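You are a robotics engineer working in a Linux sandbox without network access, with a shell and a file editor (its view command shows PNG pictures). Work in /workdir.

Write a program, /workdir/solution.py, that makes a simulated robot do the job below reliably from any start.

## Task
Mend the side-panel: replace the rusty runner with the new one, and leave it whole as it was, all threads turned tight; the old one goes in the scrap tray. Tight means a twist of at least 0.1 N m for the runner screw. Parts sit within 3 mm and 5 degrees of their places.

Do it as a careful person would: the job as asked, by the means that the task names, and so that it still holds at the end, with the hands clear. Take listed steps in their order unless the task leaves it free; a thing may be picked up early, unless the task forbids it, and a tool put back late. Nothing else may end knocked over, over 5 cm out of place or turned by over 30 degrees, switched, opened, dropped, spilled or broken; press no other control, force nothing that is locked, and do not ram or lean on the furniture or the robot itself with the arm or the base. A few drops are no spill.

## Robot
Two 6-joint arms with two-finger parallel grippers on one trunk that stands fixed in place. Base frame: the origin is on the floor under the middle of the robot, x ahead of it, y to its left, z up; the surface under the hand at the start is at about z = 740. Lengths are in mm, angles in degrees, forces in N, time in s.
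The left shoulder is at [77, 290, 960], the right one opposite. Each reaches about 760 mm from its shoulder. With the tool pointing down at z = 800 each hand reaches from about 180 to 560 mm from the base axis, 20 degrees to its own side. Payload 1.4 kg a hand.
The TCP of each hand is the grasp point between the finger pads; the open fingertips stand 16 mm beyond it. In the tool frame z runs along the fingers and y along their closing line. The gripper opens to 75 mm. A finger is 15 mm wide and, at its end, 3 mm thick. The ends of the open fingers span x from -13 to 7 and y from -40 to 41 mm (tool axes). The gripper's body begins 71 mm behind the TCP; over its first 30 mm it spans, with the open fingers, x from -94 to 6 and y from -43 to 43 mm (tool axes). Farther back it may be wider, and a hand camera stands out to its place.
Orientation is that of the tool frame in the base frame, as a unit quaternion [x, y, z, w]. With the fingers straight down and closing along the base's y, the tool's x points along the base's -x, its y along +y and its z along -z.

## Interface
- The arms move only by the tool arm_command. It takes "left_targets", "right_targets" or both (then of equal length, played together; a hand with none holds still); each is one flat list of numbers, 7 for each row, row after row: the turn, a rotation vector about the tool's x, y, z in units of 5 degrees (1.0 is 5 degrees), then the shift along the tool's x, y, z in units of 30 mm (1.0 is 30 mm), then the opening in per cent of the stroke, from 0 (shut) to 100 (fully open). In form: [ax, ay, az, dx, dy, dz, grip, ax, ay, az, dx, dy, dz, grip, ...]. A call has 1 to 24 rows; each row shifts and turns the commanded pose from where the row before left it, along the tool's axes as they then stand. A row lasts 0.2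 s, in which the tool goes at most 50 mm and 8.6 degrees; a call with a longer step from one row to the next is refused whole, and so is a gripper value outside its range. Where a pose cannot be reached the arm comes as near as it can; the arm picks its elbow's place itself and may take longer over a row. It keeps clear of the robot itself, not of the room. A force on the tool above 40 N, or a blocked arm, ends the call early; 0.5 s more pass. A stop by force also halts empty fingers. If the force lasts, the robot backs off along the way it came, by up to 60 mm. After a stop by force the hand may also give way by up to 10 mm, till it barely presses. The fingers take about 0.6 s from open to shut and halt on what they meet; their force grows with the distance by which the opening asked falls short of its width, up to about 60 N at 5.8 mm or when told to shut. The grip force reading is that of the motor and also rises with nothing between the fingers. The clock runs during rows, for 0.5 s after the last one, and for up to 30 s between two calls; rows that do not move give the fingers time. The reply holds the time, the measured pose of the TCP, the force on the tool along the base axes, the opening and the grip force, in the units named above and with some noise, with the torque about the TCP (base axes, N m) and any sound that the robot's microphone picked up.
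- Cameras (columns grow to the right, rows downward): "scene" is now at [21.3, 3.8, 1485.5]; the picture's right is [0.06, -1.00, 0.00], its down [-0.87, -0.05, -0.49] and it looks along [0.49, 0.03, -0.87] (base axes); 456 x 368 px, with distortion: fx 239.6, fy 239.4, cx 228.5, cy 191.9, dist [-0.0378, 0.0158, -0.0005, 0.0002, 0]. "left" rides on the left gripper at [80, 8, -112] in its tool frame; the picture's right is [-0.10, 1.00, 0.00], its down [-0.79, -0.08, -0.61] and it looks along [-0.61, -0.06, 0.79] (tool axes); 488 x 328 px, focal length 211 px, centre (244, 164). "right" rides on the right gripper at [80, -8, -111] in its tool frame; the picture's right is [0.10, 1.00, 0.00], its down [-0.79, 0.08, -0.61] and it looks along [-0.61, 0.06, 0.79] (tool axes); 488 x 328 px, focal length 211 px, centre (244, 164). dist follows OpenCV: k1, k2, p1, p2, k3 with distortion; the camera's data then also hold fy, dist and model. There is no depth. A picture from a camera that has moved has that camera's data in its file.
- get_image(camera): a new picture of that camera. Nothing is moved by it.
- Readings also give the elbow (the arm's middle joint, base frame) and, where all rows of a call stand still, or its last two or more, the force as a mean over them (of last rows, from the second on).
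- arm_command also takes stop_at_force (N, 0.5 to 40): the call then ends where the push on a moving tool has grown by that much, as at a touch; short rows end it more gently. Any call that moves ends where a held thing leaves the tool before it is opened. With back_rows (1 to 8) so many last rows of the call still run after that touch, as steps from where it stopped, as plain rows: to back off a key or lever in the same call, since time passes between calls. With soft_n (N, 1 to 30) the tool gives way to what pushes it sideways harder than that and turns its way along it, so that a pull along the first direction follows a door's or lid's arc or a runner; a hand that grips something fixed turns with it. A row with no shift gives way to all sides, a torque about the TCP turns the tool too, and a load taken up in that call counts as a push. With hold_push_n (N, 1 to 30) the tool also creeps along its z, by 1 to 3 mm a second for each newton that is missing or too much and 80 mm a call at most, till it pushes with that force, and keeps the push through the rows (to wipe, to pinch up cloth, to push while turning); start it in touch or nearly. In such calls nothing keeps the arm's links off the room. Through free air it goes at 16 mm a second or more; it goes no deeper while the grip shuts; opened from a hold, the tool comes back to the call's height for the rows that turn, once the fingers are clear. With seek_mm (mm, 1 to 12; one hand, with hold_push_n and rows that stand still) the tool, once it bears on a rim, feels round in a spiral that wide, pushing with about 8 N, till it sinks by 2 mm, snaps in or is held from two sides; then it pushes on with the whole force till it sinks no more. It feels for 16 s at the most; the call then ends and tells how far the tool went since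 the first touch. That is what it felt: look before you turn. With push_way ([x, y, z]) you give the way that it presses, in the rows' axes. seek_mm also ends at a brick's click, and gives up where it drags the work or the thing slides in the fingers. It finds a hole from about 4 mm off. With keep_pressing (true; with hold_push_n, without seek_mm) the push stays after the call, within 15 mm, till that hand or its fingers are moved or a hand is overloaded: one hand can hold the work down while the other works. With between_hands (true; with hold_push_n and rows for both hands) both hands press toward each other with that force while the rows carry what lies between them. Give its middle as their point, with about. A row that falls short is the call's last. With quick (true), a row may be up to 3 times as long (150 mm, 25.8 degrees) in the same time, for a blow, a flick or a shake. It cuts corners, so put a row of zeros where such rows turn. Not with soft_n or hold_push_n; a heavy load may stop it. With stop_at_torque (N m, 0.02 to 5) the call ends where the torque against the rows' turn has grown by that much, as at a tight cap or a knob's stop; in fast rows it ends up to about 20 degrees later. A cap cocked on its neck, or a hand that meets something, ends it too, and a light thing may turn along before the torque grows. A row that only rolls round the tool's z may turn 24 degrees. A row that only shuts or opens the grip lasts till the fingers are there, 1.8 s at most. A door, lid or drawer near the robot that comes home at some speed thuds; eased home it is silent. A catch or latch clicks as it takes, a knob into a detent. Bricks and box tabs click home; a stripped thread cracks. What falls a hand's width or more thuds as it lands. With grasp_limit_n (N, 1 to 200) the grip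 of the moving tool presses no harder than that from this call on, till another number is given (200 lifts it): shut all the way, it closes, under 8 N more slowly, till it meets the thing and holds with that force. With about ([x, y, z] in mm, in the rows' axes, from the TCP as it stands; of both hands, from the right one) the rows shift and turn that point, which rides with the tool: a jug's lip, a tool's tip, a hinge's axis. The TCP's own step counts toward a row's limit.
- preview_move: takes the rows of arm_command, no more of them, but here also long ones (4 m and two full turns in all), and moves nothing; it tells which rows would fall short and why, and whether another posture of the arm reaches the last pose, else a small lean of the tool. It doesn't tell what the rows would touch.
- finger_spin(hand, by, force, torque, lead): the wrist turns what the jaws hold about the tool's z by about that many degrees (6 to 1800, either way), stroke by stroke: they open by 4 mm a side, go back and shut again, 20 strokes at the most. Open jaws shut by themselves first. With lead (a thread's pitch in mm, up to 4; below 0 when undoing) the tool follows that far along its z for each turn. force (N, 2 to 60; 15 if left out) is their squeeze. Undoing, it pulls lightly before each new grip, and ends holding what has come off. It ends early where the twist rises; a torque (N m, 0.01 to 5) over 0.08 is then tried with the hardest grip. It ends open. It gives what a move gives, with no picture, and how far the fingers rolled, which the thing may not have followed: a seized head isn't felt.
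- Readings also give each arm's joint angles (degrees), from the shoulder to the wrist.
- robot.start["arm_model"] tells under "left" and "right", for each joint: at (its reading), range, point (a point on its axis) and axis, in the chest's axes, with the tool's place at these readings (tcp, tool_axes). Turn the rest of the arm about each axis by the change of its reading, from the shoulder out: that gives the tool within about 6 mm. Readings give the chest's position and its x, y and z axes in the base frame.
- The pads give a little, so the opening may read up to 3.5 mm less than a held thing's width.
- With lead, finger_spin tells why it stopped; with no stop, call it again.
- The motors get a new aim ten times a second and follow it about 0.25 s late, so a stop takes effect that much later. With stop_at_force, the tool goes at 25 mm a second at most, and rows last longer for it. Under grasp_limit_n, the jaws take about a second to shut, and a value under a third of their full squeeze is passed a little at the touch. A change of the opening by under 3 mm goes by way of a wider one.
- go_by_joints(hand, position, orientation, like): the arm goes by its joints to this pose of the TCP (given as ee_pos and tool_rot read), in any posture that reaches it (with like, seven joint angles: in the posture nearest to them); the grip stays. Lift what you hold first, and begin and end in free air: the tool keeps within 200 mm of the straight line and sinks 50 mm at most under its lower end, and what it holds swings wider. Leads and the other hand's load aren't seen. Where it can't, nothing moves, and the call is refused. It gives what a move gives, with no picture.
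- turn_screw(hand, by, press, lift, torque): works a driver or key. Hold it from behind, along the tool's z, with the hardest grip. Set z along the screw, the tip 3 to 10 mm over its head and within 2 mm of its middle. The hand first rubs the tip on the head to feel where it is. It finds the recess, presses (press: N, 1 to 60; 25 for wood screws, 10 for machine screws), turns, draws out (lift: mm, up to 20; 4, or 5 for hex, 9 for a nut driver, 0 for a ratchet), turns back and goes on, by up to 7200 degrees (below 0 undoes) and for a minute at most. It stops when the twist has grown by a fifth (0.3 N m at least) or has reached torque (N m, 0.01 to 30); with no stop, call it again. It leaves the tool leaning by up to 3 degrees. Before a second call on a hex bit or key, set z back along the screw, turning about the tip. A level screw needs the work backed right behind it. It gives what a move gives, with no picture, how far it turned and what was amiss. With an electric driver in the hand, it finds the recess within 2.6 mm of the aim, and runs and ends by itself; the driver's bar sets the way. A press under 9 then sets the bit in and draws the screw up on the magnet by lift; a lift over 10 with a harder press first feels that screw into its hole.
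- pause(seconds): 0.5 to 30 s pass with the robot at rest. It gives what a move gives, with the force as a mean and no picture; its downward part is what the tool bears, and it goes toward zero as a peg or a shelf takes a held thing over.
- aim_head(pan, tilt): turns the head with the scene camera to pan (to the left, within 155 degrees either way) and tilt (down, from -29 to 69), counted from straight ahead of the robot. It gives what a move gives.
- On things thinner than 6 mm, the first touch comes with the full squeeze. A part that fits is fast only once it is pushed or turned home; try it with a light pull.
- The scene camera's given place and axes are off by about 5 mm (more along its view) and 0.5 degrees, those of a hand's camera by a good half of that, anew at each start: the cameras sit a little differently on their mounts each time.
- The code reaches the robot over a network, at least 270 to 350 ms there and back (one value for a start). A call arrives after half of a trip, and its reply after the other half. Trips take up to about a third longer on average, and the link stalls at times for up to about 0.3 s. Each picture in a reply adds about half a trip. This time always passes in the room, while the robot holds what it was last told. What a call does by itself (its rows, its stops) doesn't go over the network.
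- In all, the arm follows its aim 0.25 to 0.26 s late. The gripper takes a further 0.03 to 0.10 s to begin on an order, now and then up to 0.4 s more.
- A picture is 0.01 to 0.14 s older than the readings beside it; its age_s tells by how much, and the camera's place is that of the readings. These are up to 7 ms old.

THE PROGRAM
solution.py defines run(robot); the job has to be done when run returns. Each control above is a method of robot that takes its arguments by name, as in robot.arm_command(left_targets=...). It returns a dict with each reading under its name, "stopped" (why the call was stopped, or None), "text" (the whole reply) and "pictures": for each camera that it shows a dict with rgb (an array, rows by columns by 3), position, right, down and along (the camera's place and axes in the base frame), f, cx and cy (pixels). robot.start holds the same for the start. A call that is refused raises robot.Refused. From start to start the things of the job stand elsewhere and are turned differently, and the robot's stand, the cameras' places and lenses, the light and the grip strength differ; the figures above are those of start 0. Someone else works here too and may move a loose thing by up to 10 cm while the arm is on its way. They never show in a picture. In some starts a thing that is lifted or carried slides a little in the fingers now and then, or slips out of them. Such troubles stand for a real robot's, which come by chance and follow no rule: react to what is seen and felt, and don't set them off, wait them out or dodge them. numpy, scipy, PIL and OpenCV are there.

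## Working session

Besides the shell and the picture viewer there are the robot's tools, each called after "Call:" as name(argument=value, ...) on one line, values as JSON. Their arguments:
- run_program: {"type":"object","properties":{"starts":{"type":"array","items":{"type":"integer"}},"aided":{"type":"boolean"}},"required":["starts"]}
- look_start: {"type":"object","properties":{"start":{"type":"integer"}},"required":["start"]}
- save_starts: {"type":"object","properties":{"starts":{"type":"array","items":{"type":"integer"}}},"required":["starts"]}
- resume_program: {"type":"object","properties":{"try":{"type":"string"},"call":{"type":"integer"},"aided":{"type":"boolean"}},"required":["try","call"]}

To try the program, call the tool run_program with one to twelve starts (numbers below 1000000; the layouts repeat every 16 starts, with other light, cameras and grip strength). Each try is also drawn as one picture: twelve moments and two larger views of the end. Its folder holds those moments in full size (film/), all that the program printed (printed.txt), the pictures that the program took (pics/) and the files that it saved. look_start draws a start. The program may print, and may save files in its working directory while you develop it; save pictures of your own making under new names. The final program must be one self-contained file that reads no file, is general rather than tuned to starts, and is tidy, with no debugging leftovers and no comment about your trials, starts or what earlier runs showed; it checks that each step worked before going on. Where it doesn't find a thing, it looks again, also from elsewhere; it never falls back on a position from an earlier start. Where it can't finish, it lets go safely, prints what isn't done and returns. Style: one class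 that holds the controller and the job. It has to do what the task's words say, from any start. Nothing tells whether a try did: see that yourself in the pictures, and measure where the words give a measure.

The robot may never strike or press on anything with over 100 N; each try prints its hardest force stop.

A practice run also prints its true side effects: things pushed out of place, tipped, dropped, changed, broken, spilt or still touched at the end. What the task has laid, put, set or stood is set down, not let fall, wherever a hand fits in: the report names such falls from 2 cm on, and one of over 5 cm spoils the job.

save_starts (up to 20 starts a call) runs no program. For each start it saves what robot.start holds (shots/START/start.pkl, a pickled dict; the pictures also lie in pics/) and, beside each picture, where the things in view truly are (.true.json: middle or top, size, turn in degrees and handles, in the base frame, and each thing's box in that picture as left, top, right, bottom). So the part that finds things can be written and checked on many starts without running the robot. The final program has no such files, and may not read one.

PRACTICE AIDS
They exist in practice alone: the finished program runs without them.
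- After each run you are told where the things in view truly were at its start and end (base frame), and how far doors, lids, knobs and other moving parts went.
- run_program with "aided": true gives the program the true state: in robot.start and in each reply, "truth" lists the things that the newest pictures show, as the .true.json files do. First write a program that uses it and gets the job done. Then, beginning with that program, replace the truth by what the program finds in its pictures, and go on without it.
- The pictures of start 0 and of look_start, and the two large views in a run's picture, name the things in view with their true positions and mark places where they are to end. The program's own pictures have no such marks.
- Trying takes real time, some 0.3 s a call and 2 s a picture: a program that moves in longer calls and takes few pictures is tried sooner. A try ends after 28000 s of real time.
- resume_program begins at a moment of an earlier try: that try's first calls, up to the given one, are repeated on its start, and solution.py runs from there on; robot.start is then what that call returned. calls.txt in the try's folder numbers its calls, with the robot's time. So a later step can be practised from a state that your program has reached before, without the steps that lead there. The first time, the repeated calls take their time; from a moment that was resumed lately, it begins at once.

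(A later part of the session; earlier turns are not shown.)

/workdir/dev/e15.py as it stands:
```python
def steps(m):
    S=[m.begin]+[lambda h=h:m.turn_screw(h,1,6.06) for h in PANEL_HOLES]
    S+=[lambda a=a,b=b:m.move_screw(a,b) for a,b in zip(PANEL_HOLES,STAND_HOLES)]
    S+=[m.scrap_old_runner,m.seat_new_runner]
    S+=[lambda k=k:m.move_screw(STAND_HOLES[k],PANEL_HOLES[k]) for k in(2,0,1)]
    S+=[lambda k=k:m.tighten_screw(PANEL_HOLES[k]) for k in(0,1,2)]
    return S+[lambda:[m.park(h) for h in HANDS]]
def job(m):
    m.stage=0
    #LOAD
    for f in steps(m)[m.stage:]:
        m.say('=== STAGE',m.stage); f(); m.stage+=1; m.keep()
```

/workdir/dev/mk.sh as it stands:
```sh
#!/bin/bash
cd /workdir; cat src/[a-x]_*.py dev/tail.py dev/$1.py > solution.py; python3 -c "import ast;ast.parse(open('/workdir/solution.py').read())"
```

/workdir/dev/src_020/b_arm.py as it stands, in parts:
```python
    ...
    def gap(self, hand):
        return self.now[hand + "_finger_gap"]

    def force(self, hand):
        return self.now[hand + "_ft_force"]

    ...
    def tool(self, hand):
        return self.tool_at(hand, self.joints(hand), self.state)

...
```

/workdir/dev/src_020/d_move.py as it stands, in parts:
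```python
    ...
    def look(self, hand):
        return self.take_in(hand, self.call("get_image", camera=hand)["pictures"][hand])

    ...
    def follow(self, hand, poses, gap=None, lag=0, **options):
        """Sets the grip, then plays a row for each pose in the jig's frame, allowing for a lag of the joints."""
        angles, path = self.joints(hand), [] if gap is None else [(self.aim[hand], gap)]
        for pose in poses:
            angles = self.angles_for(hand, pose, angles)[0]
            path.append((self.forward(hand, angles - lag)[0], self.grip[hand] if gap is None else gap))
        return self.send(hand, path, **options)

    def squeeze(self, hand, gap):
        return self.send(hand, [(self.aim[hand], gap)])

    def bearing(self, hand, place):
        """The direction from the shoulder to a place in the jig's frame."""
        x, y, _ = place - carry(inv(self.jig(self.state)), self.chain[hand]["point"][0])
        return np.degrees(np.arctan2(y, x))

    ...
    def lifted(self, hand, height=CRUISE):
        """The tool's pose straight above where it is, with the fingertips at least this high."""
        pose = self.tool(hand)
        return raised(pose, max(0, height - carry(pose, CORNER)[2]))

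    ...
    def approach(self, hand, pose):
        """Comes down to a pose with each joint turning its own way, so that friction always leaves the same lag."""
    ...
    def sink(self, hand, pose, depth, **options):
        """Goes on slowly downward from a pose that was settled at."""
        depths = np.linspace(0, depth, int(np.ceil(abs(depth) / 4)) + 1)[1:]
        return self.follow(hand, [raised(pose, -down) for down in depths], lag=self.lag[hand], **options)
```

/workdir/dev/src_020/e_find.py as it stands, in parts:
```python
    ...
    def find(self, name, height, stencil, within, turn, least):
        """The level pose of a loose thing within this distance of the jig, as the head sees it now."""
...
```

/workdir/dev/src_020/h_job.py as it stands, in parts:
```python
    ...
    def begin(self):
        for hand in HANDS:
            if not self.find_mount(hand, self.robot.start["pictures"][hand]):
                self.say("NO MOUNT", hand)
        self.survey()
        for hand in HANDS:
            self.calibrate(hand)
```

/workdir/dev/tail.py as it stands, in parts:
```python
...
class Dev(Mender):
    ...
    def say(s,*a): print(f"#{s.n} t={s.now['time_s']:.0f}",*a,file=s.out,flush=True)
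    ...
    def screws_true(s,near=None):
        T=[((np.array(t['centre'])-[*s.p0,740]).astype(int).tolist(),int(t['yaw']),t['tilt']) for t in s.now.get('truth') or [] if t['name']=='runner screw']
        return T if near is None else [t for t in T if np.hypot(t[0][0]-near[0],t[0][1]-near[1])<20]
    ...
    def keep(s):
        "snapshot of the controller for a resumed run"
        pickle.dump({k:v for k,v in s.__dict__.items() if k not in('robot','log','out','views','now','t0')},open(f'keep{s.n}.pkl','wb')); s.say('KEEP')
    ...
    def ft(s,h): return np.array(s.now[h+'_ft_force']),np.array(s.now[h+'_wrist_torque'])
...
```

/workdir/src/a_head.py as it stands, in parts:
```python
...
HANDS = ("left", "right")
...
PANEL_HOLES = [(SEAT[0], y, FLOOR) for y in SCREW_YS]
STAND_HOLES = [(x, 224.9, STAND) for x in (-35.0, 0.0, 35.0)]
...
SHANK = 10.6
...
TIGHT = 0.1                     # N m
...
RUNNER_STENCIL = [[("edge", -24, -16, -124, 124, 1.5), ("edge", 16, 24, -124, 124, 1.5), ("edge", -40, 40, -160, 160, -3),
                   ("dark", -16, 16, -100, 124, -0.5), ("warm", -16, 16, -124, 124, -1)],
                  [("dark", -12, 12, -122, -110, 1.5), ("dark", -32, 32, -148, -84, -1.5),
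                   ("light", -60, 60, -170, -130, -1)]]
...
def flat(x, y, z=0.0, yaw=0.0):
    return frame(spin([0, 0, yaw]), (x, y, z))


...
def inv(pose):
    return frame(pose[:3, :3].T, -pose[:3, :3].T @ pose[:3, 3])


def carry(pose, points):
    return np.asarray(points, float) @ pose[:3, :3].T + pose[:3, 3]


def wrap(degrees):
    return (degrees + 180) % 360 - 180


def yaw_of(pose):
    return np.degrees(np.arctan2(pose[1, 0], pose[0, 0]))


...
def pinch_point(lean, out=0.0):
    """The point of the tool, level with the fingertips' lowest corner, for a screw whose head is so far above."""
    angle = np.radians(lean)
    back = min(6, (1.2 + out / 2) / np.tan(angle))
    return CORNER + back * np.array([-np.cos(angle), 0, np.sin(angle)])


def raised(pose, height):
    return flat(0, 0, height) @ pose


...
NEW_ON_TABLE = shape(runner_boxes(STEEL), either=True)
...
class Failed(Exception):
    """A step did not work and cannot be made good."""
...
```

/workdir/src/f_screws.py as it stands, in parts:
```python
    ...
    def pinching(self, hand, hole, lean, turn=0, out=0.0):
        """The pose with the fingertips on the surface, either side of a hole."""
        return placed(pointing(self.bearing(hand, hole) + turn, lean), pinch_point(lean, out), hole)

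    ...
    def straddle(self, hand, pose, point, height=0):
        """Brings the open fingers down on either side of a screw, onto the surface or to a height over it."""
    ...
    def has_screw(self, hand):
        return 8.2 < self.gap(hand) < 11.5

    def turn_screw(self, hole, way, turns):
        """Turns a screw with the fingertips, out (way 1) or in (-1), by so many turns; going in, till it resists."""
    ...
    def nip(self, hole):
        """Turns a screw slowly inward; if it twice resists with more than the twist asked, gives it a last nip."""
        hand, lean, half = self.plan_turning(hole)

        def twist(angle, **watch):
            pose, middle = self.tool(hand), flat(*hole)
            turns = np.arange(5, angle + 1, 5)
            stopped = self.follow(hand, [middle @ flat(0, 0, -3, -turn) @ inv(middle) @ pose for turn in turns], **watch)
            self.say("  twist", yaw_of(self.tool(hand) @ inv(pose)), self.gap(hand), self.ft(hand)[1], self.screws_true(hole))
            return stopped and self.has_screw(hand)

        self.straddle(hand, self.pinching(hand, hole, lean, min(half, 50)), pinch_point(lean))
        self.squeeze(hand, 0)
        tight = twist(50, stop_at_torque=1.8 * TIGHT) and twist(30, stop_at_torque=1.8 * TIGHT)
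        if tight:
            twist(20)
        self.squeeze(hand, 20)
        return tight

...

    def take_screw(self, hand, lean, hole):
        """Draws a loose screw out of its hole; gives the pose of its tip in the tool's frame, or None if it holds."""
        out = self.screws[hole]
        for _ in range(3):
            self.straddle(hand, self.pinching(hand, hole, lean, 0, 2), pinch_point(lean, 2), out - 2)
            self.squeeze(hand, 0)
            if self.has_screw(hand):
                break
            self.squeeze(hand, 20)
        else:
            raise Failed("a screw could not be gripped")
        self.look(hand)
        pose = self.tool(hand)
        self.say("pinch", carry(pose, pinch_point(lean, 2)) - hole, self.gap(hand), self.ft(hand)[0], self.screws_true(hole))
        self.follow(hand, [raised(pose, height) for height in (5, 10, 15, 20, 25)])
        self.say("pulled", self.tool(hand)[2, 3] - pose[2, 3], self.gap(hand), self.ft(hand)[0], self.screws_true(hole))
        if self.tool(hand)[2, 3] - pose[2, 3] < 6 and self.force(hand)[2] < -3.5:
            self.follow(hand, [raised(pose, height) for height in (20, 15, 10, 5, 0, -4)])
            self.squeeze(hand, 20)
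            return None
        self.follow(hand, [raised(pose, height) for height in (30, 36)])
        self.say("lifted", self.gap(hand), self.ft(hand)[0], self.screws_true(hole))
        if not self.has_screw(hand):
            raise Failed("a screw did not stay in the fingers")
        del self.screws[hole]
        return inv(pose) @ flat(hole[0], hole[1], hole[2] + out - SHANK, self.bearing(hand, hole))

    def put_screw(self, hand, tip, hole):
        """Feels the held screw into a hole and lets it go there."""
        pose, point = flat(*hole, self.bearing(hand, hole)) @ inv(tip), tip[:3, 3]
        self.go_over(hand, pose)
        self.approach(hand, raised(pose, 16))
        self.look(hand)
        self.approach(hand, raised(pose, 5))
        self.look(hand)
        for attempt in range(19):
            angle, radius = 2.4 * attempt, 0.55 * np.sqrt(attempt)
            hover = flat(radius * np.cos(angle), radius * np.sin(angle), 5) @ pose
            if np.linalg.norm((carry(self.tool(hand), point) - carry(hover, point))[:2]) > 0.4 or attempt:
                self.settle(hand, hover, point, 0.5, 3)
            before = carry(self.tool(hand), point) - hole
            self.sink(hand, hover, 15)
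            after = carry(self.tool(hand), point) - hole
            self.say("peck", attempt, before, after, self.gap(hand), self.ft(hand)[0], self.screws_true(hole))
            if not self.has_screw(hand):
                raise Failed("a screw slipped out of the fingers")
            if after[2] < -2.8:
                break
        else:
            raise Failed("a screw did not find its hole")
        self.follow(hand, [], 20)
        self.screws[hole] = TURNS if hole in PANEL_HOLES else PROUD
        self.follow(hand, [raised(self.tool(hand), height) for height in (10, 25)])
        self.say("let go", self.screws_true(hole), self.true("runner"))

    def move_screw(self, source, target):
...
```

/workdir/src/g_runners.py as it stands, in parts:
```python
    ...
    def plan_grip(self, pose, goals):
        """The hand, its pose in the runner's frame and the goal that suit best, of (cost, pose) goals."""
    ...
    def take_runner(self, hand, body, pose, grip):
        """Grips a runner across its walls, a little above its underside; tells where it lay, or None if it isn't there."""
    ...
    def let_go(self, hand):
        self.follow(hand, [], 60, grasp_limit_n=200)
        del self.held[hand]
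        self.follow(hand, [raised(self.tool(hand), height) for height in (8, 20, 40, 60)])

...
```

```bash
cd /workdir; for s in 61 53 51 54; do echo "=== $s"; sed -n '/STAGE 7/,/STAGE 9/p' runs/021_start$s/out.txt | grep -v "lag\|slid" | cut -c1-200; grep -h "twist\|MOVED\|look \|STOPPED" runs/021_start$s/out.txt | cut -c1-130; done
```

```text
=== 61
#206 t=488 === STAGE 7
#208 t=492 scrap tray 0.72496694 [-16.49 348.18   0.     0.     0.    96.  ]
#208 t=492 plan (np.float64(-5.922278602217622), 'left')
#210 t=502 runner 206/362 [0.26 0.14 0.1 ] [-0.22 -1.1  -0.93 -0.21 -0.27  0.16]
#212 t=506 runner 217/397 [0.17 0.1  0.11] [ 0.03  0.86  0.33 -0.01 -0.09 -0.02]
#213 t=510   settled 1 0.18
#214 t=512 landed [-0.26  0.51  4.85 -0.08 -0.21 -0.03] [0.2 0.1 0.6]
#215 t=514 gripped 44.0 [ 0.19  0.22  2.23 -0.08 -0.1  -0.24] [-0.1 -0.5  0.8]
#217 t=515 lifted 44.0 ([-30, 3, 37], -90, 2)
#217 t=515 sweep 19.386338242270995
#220 t=521 tray again 0.535737 [-24.02 343.37   0.     0.     0.    96.  ] 44.0 ([-27, 344, 69], 5, 2)
#222 t=529   settled 2 0.91
#223 t=532 in tray [-16.49 348.65   2.91  -0.07   0.11  95.97] [-1.2  0.1  3. ] ([-18, 349, 11], 6, 0)
#226 t=535 let go ([-17, 349, 10], 6, 0) ([-18, 350, 14], 7, 0)
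#226 t=535 KEEP
#226 t=535 === STAGE 8
#228 t=539 new runner 0.43799084 [  69.55 -256.68    0.      0.      0.     84.  ]
#228 t=539 plan (-10.733333333333334, 'right')
#228 t=539 goal [-40.  -40.   28.8   0.    0.   20. ] [ -0.     1.62  17.01 112.84 112.84 -26.05]
#230 t=550 runner 127/198 [0.86 0.79] [-2.53 -3.37 -1.83 -0.32  0.07  1.61]
#231 t=554 MOVED runner [611.0, -330.0, 746.0] [515.0, -357.0, 746.0]
#232 t=554 no runner (np.float64(64.65277317108644), 314)
#234 t=558 new runner 0.5692914 [ -25.71 -282.86    0.      0.      0.     84.  ]
#234 t=558 plan (np.float64(-1.4599777979605362), 'right')
#234 t=558 goal [-25.    0.   27.3   0.    0.    0. ] [  0.   -48.13  16.8  122.05 122.05 -10.68]
#236 t=570 runner 123/177 [0.73 0.72] [-3.12 -3.23 -2.1  -0.27  0.22  0.3 ]
#238 t=574 runner 131/192 [0.6  0.65] [-0.12  0.95 -0.46 -0.24  0.01 -0.28]
#239 t=577   settled 1 0.72
#240 t=579 landed [-0.28 -0.11  4.94  0.02 -0.08  0.15] [-0.4 -0.7  0.9]
#241 t=581 gripped 44.3 [-0.45  0.03  4.26  0.26 -0.2   0.04] [-3.1  1.2  0.7]
#242 t=582 sweep 15.696409865600966
#243 t=586 carried 44.3 ([-27, -5, 71], -90, 0)
#245 t=589 runner 70/87 [0.57 0.98] [ 0.06  0.48  0.73 -0.08 -0.05  0.07]
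#248 t=598   settled 3 1.31
#261 t=617 runner 93/122 [0.71 0.78] [-0.19  0.1   0.16 -0.24 -0.02  0.23]
#261 t=617 lies (array([-0.19,  0.1 ,  0.16, -0.24, -0.02,  0.23]), np.float64(0.6145054203747388)) ([-25, 0, 33], -90, 0)
#261 t=617 KEEP
#261 t=617 === STAGE 9
#179 t=437 STOPPED stopped in row 7 (left hand): the held thing left the tool; the commanded pose is now the measured one
#231 t=554 MOVED runner [611.0, -330.0, 746.0] [515.0, -357.0, 746.0]
#354 t=852 STOPPED stopped in row 5 (right hand): the torque grew by the amount asked; the commanded pose is now the measured one
#361 t=864 STOPPED stopped in row 3 (right hand): the torque grew by the amount asked; the commanded pose is now the measured one
#361 t=864   twist -2.900086197765755 9.0 [-0.06  0.1  -0.09] [([-25, -85, 25], -102, 0)]
#362 t=865 STOPPED stopped in row 3 (right hand): the torque grew by the amount asked; the commanded pose is now the measured one
#362 t=865   twist -3.35735751335167 9.0 [ 0.07 -0.11 -0.15] [([-25, -85, 25], -102, 0)]
#363 t=867   twist -16.369541977043898 9.3 [0.06 0.01 0.31] [([-25, -85, 25], -102, 0)]
#400 t=963 STOPPED stopped in row 7 (right hand): the torque grew by the amount asked; the commanded pose is now the measured one
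#408 t=979 STOPPED stopped in row 3 (right hand): the torque grew by the amount asked; the commanded pose is now the measured one
#408 t=979   twist -2.9720758018712177 9.0 [ 0.   -0.12 -0.01] [([-25, 10, 25], -80, 0)]
#409 t=980 STOPPED stopped in row 2 (right hand): the torque grew by the amount asked; the commanded pose is now the measured one
#409 t=980   twist -1.3971407093693315 9.0 [ 0.16 -0.1   0.  ] [([-25, 10, 25], -80, 0)]
#410 t=982   twist -17.29391860255837 9.3 [ 0.   -0.03  0.22] [([-25, 10, 25], -80, 0)]
#475 t=1135 STOPPED stopped in row 4 (left hand): the torque grew by the amount asked; the commanded pose is now the measured one
#482 t=1150   twist -47.41840814886333 9.0 [0.03 0.01 0.29] [([-25, 105, 25], 3, 0)]
#489 t=1165 STOPPED stopped in row 4 (left hand): the torque grew by the amount asked; the commanded pose is now the measured one
#496 t=1180   twist -47.74183815251928 9.0 [-0.04 -0.07  0.29] [([-25, 105, 25], 2, 0)]
#503 t=1196 STOPPED stopped in row 4 (left hand): the torque grew by the amount asked; the commanded pose is now the measured one
#511 t=1213   twist -47.60496759884141 9.0 [0.09 0.01 0.2 ] [([-25, 105, 25], -38, 0)]
#518 t=1228 STOPPED stopped in row 4 (left hand): the torque grew by the amount asked; the commanded pose is now the measured one
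#528 t=1251 STOPPED stopped in row 9 (left hand): the torque grew by the amount asked; the commanded pose is now the measured one
#528 t=1251   twist -39.40625832831529 9.0 [-0.09  0.03  0.  ] [([-25, 105, 25], -40, 0)]
#529 t=1252 STOPPED stopped in row 2 (left hand): the torque grew by the amount asked; the commanded pose is now the measured one
#529 t=1252   twist -1.2819189665206479 9.0 [-0.02  0.13 -0.02] [([-25, 105, 25], -40, 0)]
#530 t=1254   twist -17.695386457074747 9.0 [0.   0.12 0.21] [([-25, 105, 25], -40, 0)]
=== 53
#172 t=445 === STAGE 7
#174 t=449 scrap tray 0.7318274 [ 22.54 356.03   0.     0.     0.   104.  ]
#174 t=449 plan (5.733333333333333, 'left')
#176 t=459 runner 138/265 [0.1  0.11] [-0.23 -0.63 -0.66  0.02 -0.19  0.15]
#178 t=463 runner 154/340 [0.31 0.09 0.08] [-0.03  0.15  0.2  -0.12 -0.08  0.01]
#179 t=468   settled 1 0.49
#180 t=469 landed [ 0.43 -0.84  6.38 -0.16  0.07 -0.16] [ 0.9 -1.   0.4]
#181 t=471 gripped 44.2 [-0.01 -0.71  5.59 -0.4   0.11 -0.33] [-2.1  0.6  0.7]
#183 t=472 lifted 44.2 ([-30, 6, 38], -90, 2)
#183 t=472 sweep 20.0
#186 t=479 tray again 0.5949877 [ 15.81 348.03   0.     0.     0.   100.  ] 44.2 ([12, 350, 74], 13, 1)
#188 t=487   settled 2 0.64
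#189 t=490 in tray [ 22.32 356.64   2.61   0.16  -0.19 104.02] [-1.7 -0.3  2.6] ([22, 356, 10], 14, 0)
#192 t=493 let go ([22, 356, 10], 14, 0) ([22, 358, 14], 13, 0)
#192 t=493 KEEP
#192 t=493 === STAGE 8
#194 t=497 new runner 0.62682694 [ -27.05 -240.14    0.      0.      0.     96.  ]
#194 t=497 plan (-7.666666666666667, 'right')
#194 t=497 goal [-40.    0.   28.8   0.    0.   20. ] [  0.    -3.13  16.8  122.05 122.05 -10.68]
#196 t=506 runner 113/198 [0.92 1.01 0.96] [ 0.83 -2.03 -0.44  0.16 -0.1   0.68]
#198 t=510 runner 174/310 [0.86 1.02 1.15] [-0.14 -0.31 -0.92 -0.29  0.21 -0.24]
#199 t=514   settled 1 0.46
#200 t=516 landed [-0.51  0.44  4.24 -0.07  0.23  0.04] [-0.4  0.   1.1]
#201 t=517 gripped 44.2 [-0.34  1.21  3.5   0.14 -0.02  0.05] [-1.7  0.8  2.2]
#202 t=519 sweep 20.0
#203 t=523 carried 44.2 ([-44, -1, 81], -70, 1)
#205 t=526 runner 51/75 [0.83 1.07 1.13] [-0.03  0.09  0.25 -0.23 -0.04  0.19]
#210 t=534 runner 101/162 [1.   0.87 1.07] [ 0.39  1.13  0.43 -0.02 -0.02  0.25]
#210 t=534 lies (array([-15.02,   1.2 ,   1.93,  -0.01,  -0.02,  20.25]), np.float64(51.630269000828704)) ([-40, 1, 35], -70, 0)
#210 t=534 plan (7.333333333333333, 'right')
#210 t=534 goal [-25.    0.   27.3   0.    0.    0. ] [   0.      3.13   16.8  -122.05  122.05   10.68]
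#212 t=545 runner 85/143 [1.16 0.57 0.76] [-0.02 -1.2   1.55 -0.43  0.08 -0.04]
#214 t=548 runner 89/143 [1.06 0.53 0.82] [-0.49 -0.77 -0.53 -0.04  0.01  0.02]
#215 t=552   settled 1 1.02
#216 t=554 landed [-0.    0.59  5.53  0.39  0.14  0.21] [-0.4  0.3  0.4]
#217 t=556 gripped 44.2 [ 0.7   0.96  4.61  0.35 -0.02  0.2 ] [-0.7  0.1  2.4]
#218 t=557 sweep 20.0
#219 t=560 carried 44.2 ([-32, 5, 80], -90, 1)
#221 t=563 runner 58/76 [1.   0.44 0.68] [ 0.01  0.19 -0.32  0.22  0.01 -0.16]
#224 t=572   settled 3 0.81
#236 t=589 runner 101/141 [1.11 0.74 0.75] [ 0.37 -0.25  0.97 -0.05  0.02  0.04]
#236 t=589 lies (array([ 0.37, -0.25,  0.97, -0.05,  0.02,  0.04]), np.float64(0.4985277789756141)) ([-25, -1, 33], -90, 0)
#236 t=589 KEEP
#236 t=589 === STAGE 9
#332 t=833 STOPPED stopped in row 4 (right hand): the torque grew by the amount asked; the commanded pose is now the measured one
#340 t=847 STOPPED stopped in row 3 (right hand): the torque grew by the amount asked; the commanded pose is now the measured one
#340 t=847   twist -0.8366953227058586 9.0 [-0.01  0.02  0.07] [([-25, -85, 25], -82, 0)]
#341 t=848 STOPPED stopped in row 2 (right hand): the torque grew by the amount asked; the commanded pose is now the measured one
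#341 t=848   twist -1.0902374239955275 9.0 [-0.01 -0.04  0.  ] [([-25, -85, 25], -82, 0)]
#342 t=850   twist -17.873671643921405 9.0 [0.09 0.07 0.24] [([-25, -85, 25], -84, 0)]
#372 t=947 STOPPED stopped in row 4 (right hand): the torque grew by the amount asked; the commanded pose is now the measured one
#380 t=961 STOPPED stopped in row 2 (right hand): the torque grew by the amount asked; the commanded pose is now the measured one
#380 t=961   twist -1.386251781484269 9.0 [-0.08 -0.01 -0.05] [([-25, 10, 25], -92, 0)]
#381 t=963 STOPPED stopped in row 2 (right hand): the torque grew by the amount asked; the commanded pose is now the measured one
#381 t=963   twist -1.9615300352491647 9.0 [ 0.01 -0.12 -0.1 ] [([-25, 10, 25], -92, 0)]
#382 t=964   twist -16.401380283627375 9.0 [0.07 0.   0.29] [([-25, 10, 25], -93, 0)]
#416 t=1074 STOPPED stopped in row 3 (left hand): the torque grew by the amount asked; the commanded pose is now the measured one
#424 t=1088 STOPPED stopped in row 2 (left hand): the torque grew by the amount asked; the commanded pose is now the measured one
#424 t=1088   twist -2.1005584654991476 9.0 [-0.11 -0.06 -0.09] [([-25, 105, 25], -85, 0)]
#425 t=1090 STOPPED stopped in row 3 (left hand): the torque grew by the amount asked; the commanded pose is now the measured one
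#425 t=1090   twist -1.8562113467703976 9.0 [-0.01  0.15 -0.09] [([-25, 105, 25], -85, 0)]
#426 t=1091   twist -17.18048752280921 9.0 [0.07 0.01 0.19] [([-25, 105, 25], -86, 0)]
=== 51
#164 t=422 === STAGE 7
#166 t=425 scrap tray 0.6577078 [  4.55 349.44   0.     0.     0.    84.  ]
#166 t=425 plan (7.333333333333333, 'left')
#168 t=435 runner 138/273 [0.17 0.17 0.22] [-0.28 -0.38 -1.22 -0.39 -0.22  0.15]
#170 t=439 runner 162/299 [0.18 0.2  0.1 ] [-0.07 -0.58 -0.56 -0.22 -0.    0.05]
#171 t=443   settled 1 1.36
#172 t=445 landed [ 0.52  0.16  4.39  0.08  0.12 -0.28] [0.3 0.2 0.7]
#173 t=447 gripped 44.3 [ 0.37  0.53  2.67 -0.17  0.22 -0.21] [-0.4 -0.2  1.1]
#175 t=449 lifted 44.3 ([-31, 5, 37], -90, 2)
#175 t=449 sweep 20.0
#178 t=454 tray again 0.6557167 [ -4.68 342.01   0.     0.     0.    80.  ] 44.3 ([-7, 349, 75], -7, 2)
#180 t=462   settled 2 1.1
#181 t=465 in tray [  6.98 349.44   1.82  -0.37  -0.21  83.78] [-0.1 -0.8  1.6] ([7, 349, 10], -6, 0)
#184 t=468 let go ([7, 349, 10], -6, 0) ([1, 350, 14], -7, 0)
#184 t=468 KEEP
#184 t=468 === STAGE 8
#186 t=472 new runner 0.6426272 [ -15.53 -215.59    0.      0.      0.     88.  ]
#186 t=472 plan (np.float64(-9.095975667889906), 'right')
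#186 t=472 goal [-40.    0.   28.8   0.    0.   20. ] [  0.   -23.13  16.8  122.05 122.05 -10.68]
#188 t=483 runner 133/200 [0.73 0.87] [-1.62 -2.31 -1.52 -0.36  0.1   2.53]
#190 t=487 runner 159/233 [0.78 1.01] [ 0.18  0.19 -1.12 -0.15  0.04 -0.45]
#191 t=491   settled 1 1.48
#192 t=493 landed [-0.5   2.84  4.23  0.63  0.06  0.27] [-0.7  0.   0.7]
#193 t=494 gripped 44.3 [-0.43  0.76  3.42  0.29 -0.19  0.07] [-0.2  0.9  1.7]
#194 t=496 sweep 20.0
#195 t=500 carried 44.3 ([-42, -4, 81], -70, 0)
#197 t=503 runner 78/98 [0.95 1.15] [-0.04  0.98 -0.8   0.01 -0.03  0.15]
#202 t=512 runner 103/131 [0.8  0.93] [ 0.55  0.31  0.13 -0.26 -0.02  0.1 ]
#202 t=512 lies (array([-14.59,   0.48,   1.63,  -0.25,  -0.07,  20.1 ]), np.float64(51.02287545692724)) ([-39, 0, 35], -70, 0)
#202 t=512 plan (7.333333333333333, 'left')
#202 t=512 goal [-25.    0.   27.3   0.    0.    0. ] [  0.    -3.13  16.8  122.05 122.05 -10.68]
#205 t=523 runner 121/154 [0.89 0.95 1.06] [-0.21 -0.75  0.2   0.14  0.08  0.1 ]
#207 t=527 runner 126/160 [0.88 0.96 1.13] [ 0.4   0.88 -0.21  0.02  0.02  0.02]
#208 t=531   settled 1 0.87
#209 t=532 landed [-0.16 -0.06  4.99 -0.2   0.06 -0.12] [-1.3  1.4  0.9]
#210 t=534 gripped 44.3 [-0.15 -0.33  4.48 -0.36  0.09 -0.12] [-1.  -0.4  2.5]
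#211 t=536 sweep 20.0
#212 t=539 carried 44.3 ([-30, 1, 79], -90, 1)
#214 t=542 runner 67/81 [0.85 1.16 1.19] [-0.11  0.03 -0.03 -0.29  0.01  0.05]
#215 t=545   settled 1 1.1
#226 t=561 runner 130/160 [0.88 0.95 1.16] [ 0.29 -0.96  0.09 -0.22 -0.01  0.04]
#226 t=561 lies (array([ 0.29, -0.96,  0.09, -0.22, -0.01,  0.04]), np.float64(1.0202582041376511)) ([-25, 0, 33], -90, 0)
#226 t=561 KEEP
#226 t=561 === STAGE 9
#312 t=773 STOPPED stopped in row 4 (right hand): the torque grew by the amount asked; the commanded pose is now the measured one
#321 t=790 STOPPED stopped in row 4 (right hand): the torque grew by the amount asked; the commanded pose is now the measured one
#321 t=790   twist -11.70075145421017 9.0 [-0.01 -0.03  0.02] [([-25, -85, 25], -90, 0)]
#322 t=792 STOPPED stopped in row 3 (right hand): the torque grew by the amount asked; the commanded pose is now the measured one
#322 t=792   twist -3.4304923852711062 9.0 [-0.01 -0.01 -0.03] [([-25, -85, 25], -93, 0)]
#323 t=794   twist -16.711278651564083 9.4 [-0.1   0.11  0.29] [([-25, -85, 25], -102, 0)]
#361 t=910 STOPPED stopped in row 4 (left hand): the torque grew by the amount asked; the commanded pose is now the measured one
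#369 t=928 STOPPED stopped in row 8 (left hand): the torque grew by the amount asked; the commanded pose is now the measured one
#369 t=928   twist -30.576626438500185 9.0 [ 0.11  0.14 -0.03] [([-25, 10, 25], -85, 0)]
#370 t=929 STOPPED stopped in row 2 (left hand): the torque grew by the amount asked; the commanded pose is now the measured one
#370 t=929   twist -1.3991129492867747 9.0 [ 0.01 -0.11 -0.02] [([-25, 10, 25], -85, 0)]
#371 t=931   twist -17.208380944871344 9.4 [-0.02 -0.07  0.31] [([-25, 10, 25], -89, 0)]
#402 t=1031 STOPPED stopped in row 4 (left hand): the torque grew by the amount asked; the commanded pose is now the measured one
#411 t=1049 STOPPED stopped in row 3 (left hand): the torque grew by the amount asked; the commanded pose is now the measured one
#411 t=1049   twist -6.950043791395696 9.4 [ 0.01  0.05 -0.04] [([-25, 105, 25], -81, 0)]
#412 t=1051 STOPPED stopped in row 3 (left hand): the torque grew by the amount asked; the commanded pose is now the measured one
#412 t=1051   twist -8.530339331587813 9.4 [ 0.11  0.06 -0.01] [([-25, 105, 25], -82, 0)]
#413 t=1052   twist -18.15937260084041 9.0 [-0.05  0.05  0.12] [([-25, 105, 25], -83, 0)]
=== 54
#162 t=416 === STAGE 7
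#164 t=419 scrap tray 0.66020447 [ 30.94 354.2    0.     0.     0.    68.  ]
#164 t=419 plan (5.733333333333333, 'left')
#166 t=428 runner 145/259 [0.13 0.08] [-0.19 -0.5  -0.39  0.01 -0.13  0.14]
#168 t=432 runner 166/346 [0.31 0.11 0.08] [-0.11  0.81  0.01 -0.09 -0.11  0.07]
#169 t=437   settled 1 1.41
#170 t=438 landed [ 0.09  0.29  2.36 -0.21 -0.02 -0.16] [-1.9  1.6 -0.3]
#171 t=440 gripped 44.1 [-0.53  0.04  2.08 -0.15  0.07 -0.11] [-2.2  0.9  1.1]
#173 t=442 lifted 44.1 ([-26, 3, 37], -90, 1)
#173 t=442 sweep 20.0
#176 t=446 tray again 0.6649956 [ 26.44 343.08   0.     0.     0.    68.  ] 44.1 ([21, 352, 69], -23, 2)
#178 t=454   settled 2 0.86
#179 t=457 in tray [ 30.61 354.39   2.71   0.08  -0.02  68.08] [-1.5 -0.5  3.8] ([31, 355, 10], -22, 0)
#182 t=460 let go ([31, 355, 10], -22, 0) ([30, 353, 14], -22, 0)
#182 t=460 KEEP
#182 t=460 === STAGE 8
#184 t=464 new runner 0.5720549 [ -27.46 -236.16    0.      0.      0.     96.  ]
#184 t=464 plan (-7.666666666666667, 'right')
#184 t=464 goal [-40.    0.   28.8   0.    0.   20. ] [  0.    -3.13  16.8  122.05 122.05 -10.68]
#186 t=474 runner 147/213 [0.96 0.87 0.86] [ 0.42  0.06 -1.09 -0.17  0.03  1.09]
#188 t=478 runner 191/283 [0.85 0.98 1.  ] [-0.69 -0.51 -0.94 -0.23  0.07 -0.03]
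#189 t=482   settled 1 1.3
#190 t=483 landed [-0.29  0.73  4.88 -0.03 -0.1  -0.21] [-0.7 -0.3  0.4]
#191 t=485 gripped 44.2 [ 0.37  2.3   3.05  0.33 -0.11 -0.1 ] [-1.  0.  2.]
#192 t=487 sweep 20.0
#193 t=491 carried 44.2 ([-45, -3, 79], -70, 1)
#195 t=494 runner 64/84 [0.83 1.09 1.07] [ 0.02  0.62  0.05 -0.24 -0.05  0.19]
#200 t=502 runner 128/162 [0.89 0.87 1.  ] [-0.16 -0.47  0.11 -0.19 -0.04  0.02]
#200 t=502 lies (array([-14.99,  -0.5 ,   1.61,  -0.18,  -0.07,  20.02]), np.float64(51.384735565060005)) ([-40, 0, 35], -70, 0)
#200 t=502 plan (7.333333333333333, 'right')
#200 t=502 goal [-25.    0.   27.3   0.    0.    0. ] [   0.      3.13   16.8  -122.05  122.05   10.68]
#202 t=511 runner 100/145 [1.11 0.63 0.69] [-0.15  0.9  -0.28  0.1   0.02 -0.13]
#204 t=515 runner 96/143 [0.96 0.54 0.77] [-0.36 -0.7   0.06 -0.01  0.02  0.01]
#205 t=518   settled 1 1.21
#206 t=520 landed [-1.28 -0.08  4.62  0.08  0.    0.09] [-0.2  0.6  0.9]
#207 t=522 gripped 44.2 [-1.29  0.08  4.07  0.16 -0.11  0.33] [-1.4 -0.9  1.6]
#208 t=523 sweep 20.0
#209 t=526 carried 44.2 ([-30, 5, 80], -89, 1)
#211 t=529 runner 67/81 [0.93 0.52 0.54] [-0.04  0.04 -0.16  0.22  0.02  0.24]
#212 t=532   settled 1 1.11
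#225 t=551 runner 114/143 [1.08 0.63 0.7 ] [ 0.41  0.31 -0.48  0.06 -0.02  0.01]
#225 t=551 lies (array([ 0.41,  0.31, -0.48,  0.06, -0.02,  0.01]), np.float64(0.5238826180242107)) ([-24, 0, 33], -90, 0)
#225 t=551 KEEP
#225 t=551 === STAGE 9
#312 t=752 STOPPED stopped in row 8 (right hand): the torque grew by the amount asked; the commanded pose is now the measured one
#338 t=830 STOPPED stopped in row 6 (right hand): the torque grew by the amount asked; the commanded pose is now the measured one
#346 t=844 STOPPED stopped in row 3 (right hand): the torque grew by the amount asked; the commanded pose is now the measured one
#346 t=844   twist -3.8148080123430654 9.0 [ 0.1  -0.03 -0.02] [([-25, -85, 25], -90, 0)]
#347 t=846 STOPPED stopped in row 2 (right hand): the torque grew by the amount asked; the commanded pose is now the measured one
#347 t=846   twist -1.0804533235793112 9.0 [-0.09  0.02 -0.04] [([-25, -85, 25], -90, 0)]
#348 t=847   twist -17.551431771088936 9.2 [-0.02  0.04  0.26] [([-25, -85, 25], -90, 0)]
#377 t=940 STOPPED stopped in row 4 (right hand): the torque grew by the amount asked; the commanded pose is now the measured one
#385 t=954 STOPPED stopped in row 3 (right hand): the torque grew by the amount asked; the commanded pose is now the measured one
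#385 t=954   twist -7.196223767933962 9.0 [ 0.1  -0.03 -0.07] [([-25, 10, 25], -82, 0)]
#386 t=956 STOPPED stopped in row 2 (right hand): the torque grew by the amount asked; the commanded pose is now the measured one
#386 t=956   twist -1.30960218966372 9.0 [ 0.   -0.13  0.03] [([-25, 10, 25], -82, 0)]
#387 t=958   twist -17.208611163243212 9.2 [-0.03  0.    0.33] [([-25, 10, 25], -83, 0)]
#415 t=1033 STOPPED stopped in row 9 (left hand): the torque grew by the amount asked; the commanded pose is now the measured one
#429 t=1079 STOPPED stopped in row 7 (left hand): the torque grew by the amount asked; the commanded pose is now the measured one
#437 t=1097 STOPPED stopped in row 10 (left hand): the torque grew by the amount asked; the commanded pose is now the measured one
#437 t=1097   twist -40.28831169204209 9.2 [ 0.    0.06 -0.04] [([-25, 105, 25], -106, 0)]
#438 t=1098 STOPPED stopped in row 3 (left hand): the torque grew by the amount asked; the commanded pose is now the measured one
#438 t=1098   twist -2.379834610979153 9.2 [-0.04 -0.13 -0.05] [([-25, 105, 25], -110, 0)]
#439 t=1100   twist -17.787974338667052 9.0 [0.04 0.17 0.11] [([-25, 105, 25], -110, 0)]
```

```bash
cd /workdir; python3 - <<'P'
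f='src/f_screws.py'; s=open(f).read()
a=s.index('    def take_screw(self'); b=s.index('    def put_screw(self')
new='''    def take_screw(self, hand, lean, hole):
        """Draws a loose screw out of its hole; gives the pose of its tip in the tool's frame, or None if it holds."""
        out = self.screws[hole]
        for _ in range(3):
            self.straddle(hand, self.pinching(hand, hole, lean, 0, out), pinch_point(lean, out), 0.5)
            self.squeeze(hand, 0)
            if self.has_screw(hand):
                break
            self.squeeze(hand, 20)
        else:
            raise Failed("a screw could not be gripped")
        self.look(hand)
        pose = self.tool(hand)
        self.say("pinch", carry(pose, pinch_point(lean, out)) - hole, self.gap(hand), self.ft(hand)[0], self.screws_true(hole))
        for height in (12, 17, 22, 27):
            self.follow(hand, [raised(pose, height - 5), raised(pose, height)])
            self.say("pulled", (self.tool(hand) - pose)[:3, 3], self.gap(hand), self.ft(hand)[0], self.screws_true(hole))
            if self.force(hand)[2] < -3.6:
                self.follow(hand, [raised(pose, down) for down in np.arange(height, -6, -4)])
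                self.squeeze(hand, 20)
                return None
            if self.tool(hand)[2, 3] - pose[2, 3] > 4:
                break
        self.follow(hand, [raised(pose, up) for up in np.arange(height + 5, 42, 7)])
        self.say("lifted", self.gap(hand), self.ft(hand)[0], self.screws_true(hole))
        if not self.has_screw(hand):
            raise Failed("a screw did not stay in the fingers")
        del self.screws[hole]
        return inv(pose) @ flat(hole[0], hole[1], hole[2] + out - SHANK, self.bearing(hand, hole))

'''
s=s[:a]+new+s[b:]
s=s.replace("if after[2] < -2.8:","if after[2] < -2.5:")
s=s.replace("return stopped and self.has_screw(hand)\n","return (stopped or self.now[hand + \"_wrist_torque\"][2] > 2 * TIGHT) and self.has_screw(hand)\n").replace("1.8 * TIGHT","1.5 * TIGHT")
open(f,'w').write(s)
f='dev/e15.py'; s=open(f).read(); open(f,'w').write(s.replace('6.06','6.35'))
P
cat > dev/e16.py <<'P'
def job(m):
    m.begin()
    def rel(h,name):
        T=m.tool(h); out=[]
        for t in m.now.get('truth') or []:
            if t['name']==name and 'centre' in t:
                p=np.array(t['centre'])-[*m.p0,740]
                if np.linalg.norm(p-T[:3,3])<80: out.append((carry(inv(T),p).round(1).tolist(),round(wrap(t['yaw']-yaw_of(T))),t['tilt']))
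        return out
    plain=m.call
    def call(name,**k):
        r=plain(name,**k)
        for h in HANDS:
            if name=='arm_command' and h+'_targets' in k and m.grip[h]==0 and m.watch: m.say('      in hand',m.gap(h),m.now[h+'_grasp_force'],rel(h,m.watch))
        return r
    m.call=call; m.watch='runner'
    t0=m.now['time_s']
    try:
        while m.now['time_s']<t0+130:
            pose=m.find("new runner",6,RUNNER_STENCIL,430,360,0.15)
            hand,grip,goal=m.plan_grip(pose,[(0,pose)])
            pose=m.take_runner(hand,NEW_ON_TABLE,pose,grip)
            if pose is None: continue
            for k in range(14):
                m.approach(hand,raised(pose,15)@inv(m.held[hand]))
                if m.gap(hand)<38: break
            else: m.sink(hand,raised(pose,15)@inv(m.held[hand]),20)
            m.let_go(hand)
    except Failed as e: m.say('FAILED',e)
    for hole,stand in zip(PANEL_HOLES[::-1],STAND_HOLES[::-1]):
        if m.now['time_s']>620: break
        try:
            m.watch=None; m.turn_screw(hole,1,6.35); m.keep(); m.watch='runner screw'
            while m.now['time_s']<680:
                m.move_screw(hole,stand); m.move_screw(stand,hole)
        except Failed as e:
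            m.say('FAILED',e)
            for h in HANDS: m.follow(h,[m.lifted(h)],20)
P
dev/mk.sh e16
```

```text
(no output)
```

Call:
run_program(starts=[56,57,62,58], aided=true)

```text
start 56: the program crashed; ended at 279 s after 107 calls; force stops 0; side effects: runner rusty is still touched; picture: runs/022_start56/film.png
truly, at the start (base frame, mm): runner middle [303.0, -37.0, 746.0], turned 87.0 degrees; runner screw middle [415.0, 135.0, 765.0], turned -90.0 degrees; runner screw middle [415.0, 40.0, 765.0], turned -90.0 degrees; runner screw middle [415.0, -55.0, 765.0], turned -90.0 degrees; rusty runner middle [415.0, 30.0, 773.0], turned -90.0 degrees; scrap tray top [451.0, 409.0, 744.0], turned 19.0 degrees; scrap tray middle [451.0, 409.0, 754.0], turned 19.0 degrees; cross screwdriver middle [525.0, -336.0, 755.0], turned -17.0 degrees; oak side-panel middle [440.0, 30.0, 766.0], turned -90.0 degrees; electric cross screwdriver middle [664.0, -33.0, 899.0], turned -128.0 degrees; leaflet middle [759.0, 362.0, 873.0], turned -79.0 degrees
truly, at the end (base frame, mm): runner middle [304.0, -37.0, 746.0], turned 87.0 degrees; runner screw middle [416.0, 135.0, 771.0], turned -98.0 degrees; runner screw middle [415.0, 40.0, 765.0], turned -90.0 degrees; runner screw middle [415.0, -55.0, 765.0], turned -90.0 degrees; rusty runner middle [415.0, 30.0, 773.0], turned -90.0 degrees; oak side-panel middle [440.0, 30.0, 766.0], turned -90.0 degrees; scrap tray middle [451.0, 409.0, 754.0], turned 19.0 degrees; tool block middle [664.0, -32.0, 775.0], turned -128.0 degrees; way bar (green end pushed in: it drives in; red: o middle [668.0, -36.0, 848.0], slid to -5.0 (shut -5.0, open 5.0); electric cross screwdriver middle [664.0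, -33.0, 899.0], turned -128.0 degrees; cross screwdriver middle [525.0, -336.0, 755.0], turned -17.0 degrees; leaflet middle [759.0, 362.0, 873.0], turned -79.0 degrees
truly, parts that move: way bar (green end pushed in: it drives in; red: o slides from -5 (shut) to 5 (open) mm: -5 at the start, -5 to -5 on the way, -5 at the end; electric cross screwdriver shaft turns from 0 (shut) to 360 (open) degrees: -0 at the start, -0 to -0 on the way, -0 at the end
real s 439
Traceback (most recent call last):
  File "solution.py", line 1193, in run
    try: job(m)
         ~~~^^^
  File "solution.py", line 1231, in job
    m.watch=None; m.turn_screw(hole,1,6.35); m.keep(); m.watch='runner screw'
                                             ~~~~~~^^
  File "solution.py", line 1188, in keep
    pickle.dump({k:v for k,v in s.__dict__.items() if k not in('robot','log','out','views','now','t0')},open(f'keep{s.n}.pkl','wb')); s.say('KEEP')
    ~~~~~~~~~~~^^^^^^^^^^^^^^^^^^^^^^^^^^^^^^^^^^^^^^^^^^^^^^^^^^^^^^^^^^^^^^^^^^^^^^^^^^^^^^^^^^^^^^^^^^^^^^^^^^^^^^^^^^^^^^^^^^^^^
AttributeError: Can't get local object 'job.<locals>.call'

start 57: the program crashed; ended at 277 s after 106 calls; force stops 0; side effects: runner rusty is still touched; picture: runs/022_start57/film.png
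truly, at the start (base frame, mm): runner middle [467.0, -252.0, 746.0], turned -159.0 degrees; runner screw middle [415.0, 85.0, 765.0], turned -90.0 degrees; runner screw middle [415.0, -10.0, 765.0], turned -90.0 degrees; runner screw middle [415.0, -105.0, 765.0], turned -90.0 degrees; rusty runner middle [415.0, -20.0, 773.0], turned -90.0 degrees; scrap tray top [406.0, 292.0, 744.0], turned 4.0 degrees; oak side-panel middle [440.0, -20.0, 766.0], turned -90.0 degrees; electric cross screwdriver middle [592.0, -61.0, 899.0], turned -55.0 degrees; cross screwdriver middle [484.0, -363.0, 755.0], turned 6.0 degrees; tool block middle [591.0, -62.0, 775.0], turned -55.0 degrees; scrap tray middle [406.0, 292.0, 754.0], turned 4.0 degrees
truly, at the end (base frame, mm): runner middle [391.0, -281.0, 746.0], turned -160.0 degrees; runner screw middle [415.0, 85.0, 771.0], turned 47.0 degrees; runner screw middle [415.0, -10.0, 765.0], turned -90.0 degrees; runner screw middle [415.0, -105.0, 765.0], turned -90.0 degrees; rusty runner middle [415.0, -20.0, 773.0], turned -90.0 degrees; scrap tray top [406.0, 292.0, 744.0], turned 4.0 degrees; oak side-panel middle [440.0, -20.0, 766.0], turned -90.0 degrees; scrap tray middle [406.0, 292.0, 754.0], turned 4.0 degrees; tool block middle [591.0, -62.0, 775.0], turned -55.0 degrees; electric cross screwdriver middle [592.0, -61.0, 899.0], turned -55.0 degrees; cross screwdriver middle [484.0, -363.0, 755.0], turned 6.0 degrees; leaflet middle [732.0, 245.0, 873.0], turned -98.0 degrees
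truly, parts that move: way bar (green end pushed in: it drives in; red: o slides from -5 (shut) to 5 (open) mm: -5 at the start, -5 to -5 on the way, -5 at the end; electric cross screwdriver shaft turns from 0 (shut) to 360 (open) degrees: -0 at the start, -0 to -0 on the way, -0 at the end
real s 449
Traceback (most recent call last):
  File "solution.py", line 1193, in run
    try: job(m)
         ~~~^^^
  File "solution.py", line 1231, in job
    m.watch=None; m.turn_screw(hole,1,6.35); m.keep(); m.watch='runner screw'
                                             ~~~~~~^^
  File "solution.py", line 1188, in keep
    pickle.dump({k:v for k,v in s.__dict__.items() if k not in('robot','log','out','views','now','t0')},open(f'keep{s.n}.pkl','wb')); s.say('KEEP')
    ~~~~~~~~~~~^^^^^^^^^^^^^^^^^^^^^^^^^^^^^^^^^^^^^^^^^^^^^^^^^^^^^^^^^^^^^^^^^^^^^^^^^^^^^^^^^^^^^^^^^^^^^^^^^^^^^^^^^^^^^^^^^^^^^
AttributeError: Can't get local object 'job.<locals>.call'

start 62: the program crashed; ended at 270 s after 106 calls; force stops 0; side effects: runner rusty is still touched; picture: runs/022_start62/film.png
truly, at the start (base frame, mm): runner middle [611.0, -316.0, 746.0], turned 169.0 degrees; rusty runner middle [465.0, -70.0, 773.0], turned -90.0 degrees; scrap tray top [510.0, 277.0, 744.0], turned 1.0 degrees; oak side-panel middle [490.0, -70.0, 766.0], turned -90.0 degrees; scrap tray middle [510.0, 277.0, 754.0], turned 1.0 degrees; cross screwdriver middle [513.0, -445.0, 755.0], turned 0.0 degrees; electric cross screwdriver middle [662.0, -62.0, 899.0], turned -71.0 degrees; tool block middle [661.0, -63.0, 775.0], turned -71.0 degrees
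truly, at the end (base frame, mm): runner middle [623.0, -349.0, 746.0], turned 169.0 degrees; runner screw middle [466.0, 35.0, 771.0], turned -54.0 degrees; runner screw middle [465.0, -60.0, 765.0], turned -90.0 degrees; runner screw middle [465.0, -155.0, 765.0], turned -90.0 degrees; rusty runner middle [465.0, -70.0, 773.0], turned -90.0 degrees; oak side-panel middle [490.0, -70.0, 766.0], turned -90.0 degrees; tool block middle [661.0, -63.0, 775.0], turned -71.0 degrees; electric cross screwdriver shaft middle [662.0, -63.0, 795.0], turned to -0.0 degrees (shut 0.0, open 360.0); way bar (green end pushed in: it drives in; red: o middle [667.0, -61.0, 848.0], slid to -5.0 (shut -5.0, open 5.0); scrap tray middle [510.0, 277.0, 754.0], turned 1.0 degrees; electric cross screwdriver middle [662.0, -62.0, 899.0], turned -71.0 degrees; cross screwdriver middle [513.0, -445.0, 755.0], turned 0.0 degrees; leaflet middle [788.0, 296.0, 873.0], turned -93.0 degrees
truly, parts that move: way bar (green end pushed in: it drives in; red: o slides from -5 (shut) to 5 (open) mm: -5 at the start, -5 to -5 on the way, -5 at the end; electric cross screwdriver shaft turns from 0 (shut) to 360 (open) degrees: -0 at the start, -0 to -0 on the way, -0 at the end
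real s 417
Traceback (most recent call last):
  File "solution.py", line 1193, in run
    try: job(m)
         ~~~^^^
  File "solution.py", line 1231, in job
    m.watch=None; m.turn_screw(hole,1,6.35); m.keep(); m.watch='runner screw'
                                             ~~~~~~^^
  File "solution.py", line 1188, in keep
    pickle.dump({k:v for k,v in s.__dict__.items() if k not in('robot','log','out','views','now','t0')},open(f'keep{s.n}.pkl','wb')); s.say('KEEP')
    ~~~~~~~~~~~^^^^^^^^^^^^^^^^^^^^^^^^^^^^^^^^^^^^^^^^^^^^^^^^^^^^^^^^^^^^^^^^^^^^^^^^^^^^^^^^^^^^^^^^^^^^^^^^^^^^^^^^^^^^^^^^^^^^^
AttributeError: Can't get local object 'job.<locals>.call'

start 58: the program crashed; ended at 269 s after 101 calls; force stops 0; side effects: runner rusty is still touched; picture: runs/022_start58/film.png
truly, at the start (base frame, mm): runner middle [537.0, -171.0, 746.0], turned -4.0 degrees; rusty runner middle [515.0, 80.0, 773.0], turned -90.0 degrees; cross screwdriver middle [531.0, -293.0, 755.0], turned 7.0 degrees; oak side-panel middle [540.0, 80.0, 766.0], turned -90.0 degrees; scrap tray middle [519.0, 415.0, 754.0], turned 23.0 degrees
truly, at the end (base frame, mm): runner middle [543.0, -169.0, 746.0], turned -3.0 degrees; runner screw middle [515.0, 185.0, 771.0], turned -78.0 degrees; rusty runner middle [515.0, 80.0, 773.0], turned -90.0 degrees; oak side-panel middle [540.0, 80.0, 766.0], turned -90.0 degrees; scrap tray middle [519.0, 415.0, 754.0], turned 23.0 degrees; tool block middle [665.0, -66.0, 775.0], turned -100.0 degrees; electric cross screwdriver shaft middle [665.0, -66.0, 795.0], turned to -0.0 degrees (shut 0.0, open 360.0); way bar (green end pushed in: it drives in; red: o middle [670.0, -67.0, 848.0], slid to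 -5.0 (shut -5.0, open 5.0); electric cross screwdriver middle [666.0, -66.0, 899.0], turned -99.0 degrees; cross screwdriver middle [531.0, -293.0, 755.0], turned 7.0 degrees; leaflet middle [849.0, 426.0, 873.0], turned -79.0 degrees
truly, parts that move: way bar (green end pushed in: it drives in; red: o slides from -5 (shut) to 5 (open) mm: -5 at the start, -5 to -5 on the way, -5 at the end; electric cross screwdriver shaft turns from 0 (shut) to 360 (open) degrees: -0 at the start, -0 to -0 on the way, -0 at the end
real s 438
Traceback (most recent call last):
  File "solution.py", line 1193, in run
    try: job(m)
         ~~~^^^
  File "solution.py", line 1231, in job
    m.watch=None; m.turn_screw(hole,1,6.35); m.keep(); m.watch='runner screw'
                                             ~~~~~~^^
  File "solution.py", line 1188, in keep
    pickle.dump({k:v for k,v in s.__dict__.items() if k not in('robot','log','out','views','now','t0')},open(f'keep{s.n}.pkl','wb')); s.say('KEEP')
    ~~~~~~~~~~~^^^^^^^^^^^^^^^^^^^^^^^^^^^^^^^^^^^^^^^^^^^^^^^^^^^^^^^^^^^^^^^^^^^^^^^^^^^^^^^^^^^^^^^^^^^^^^^^^^^^^^^^^^^^^^^^^^^^^
AttributeError: Can't get local object 'job.<locals>.call'
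```

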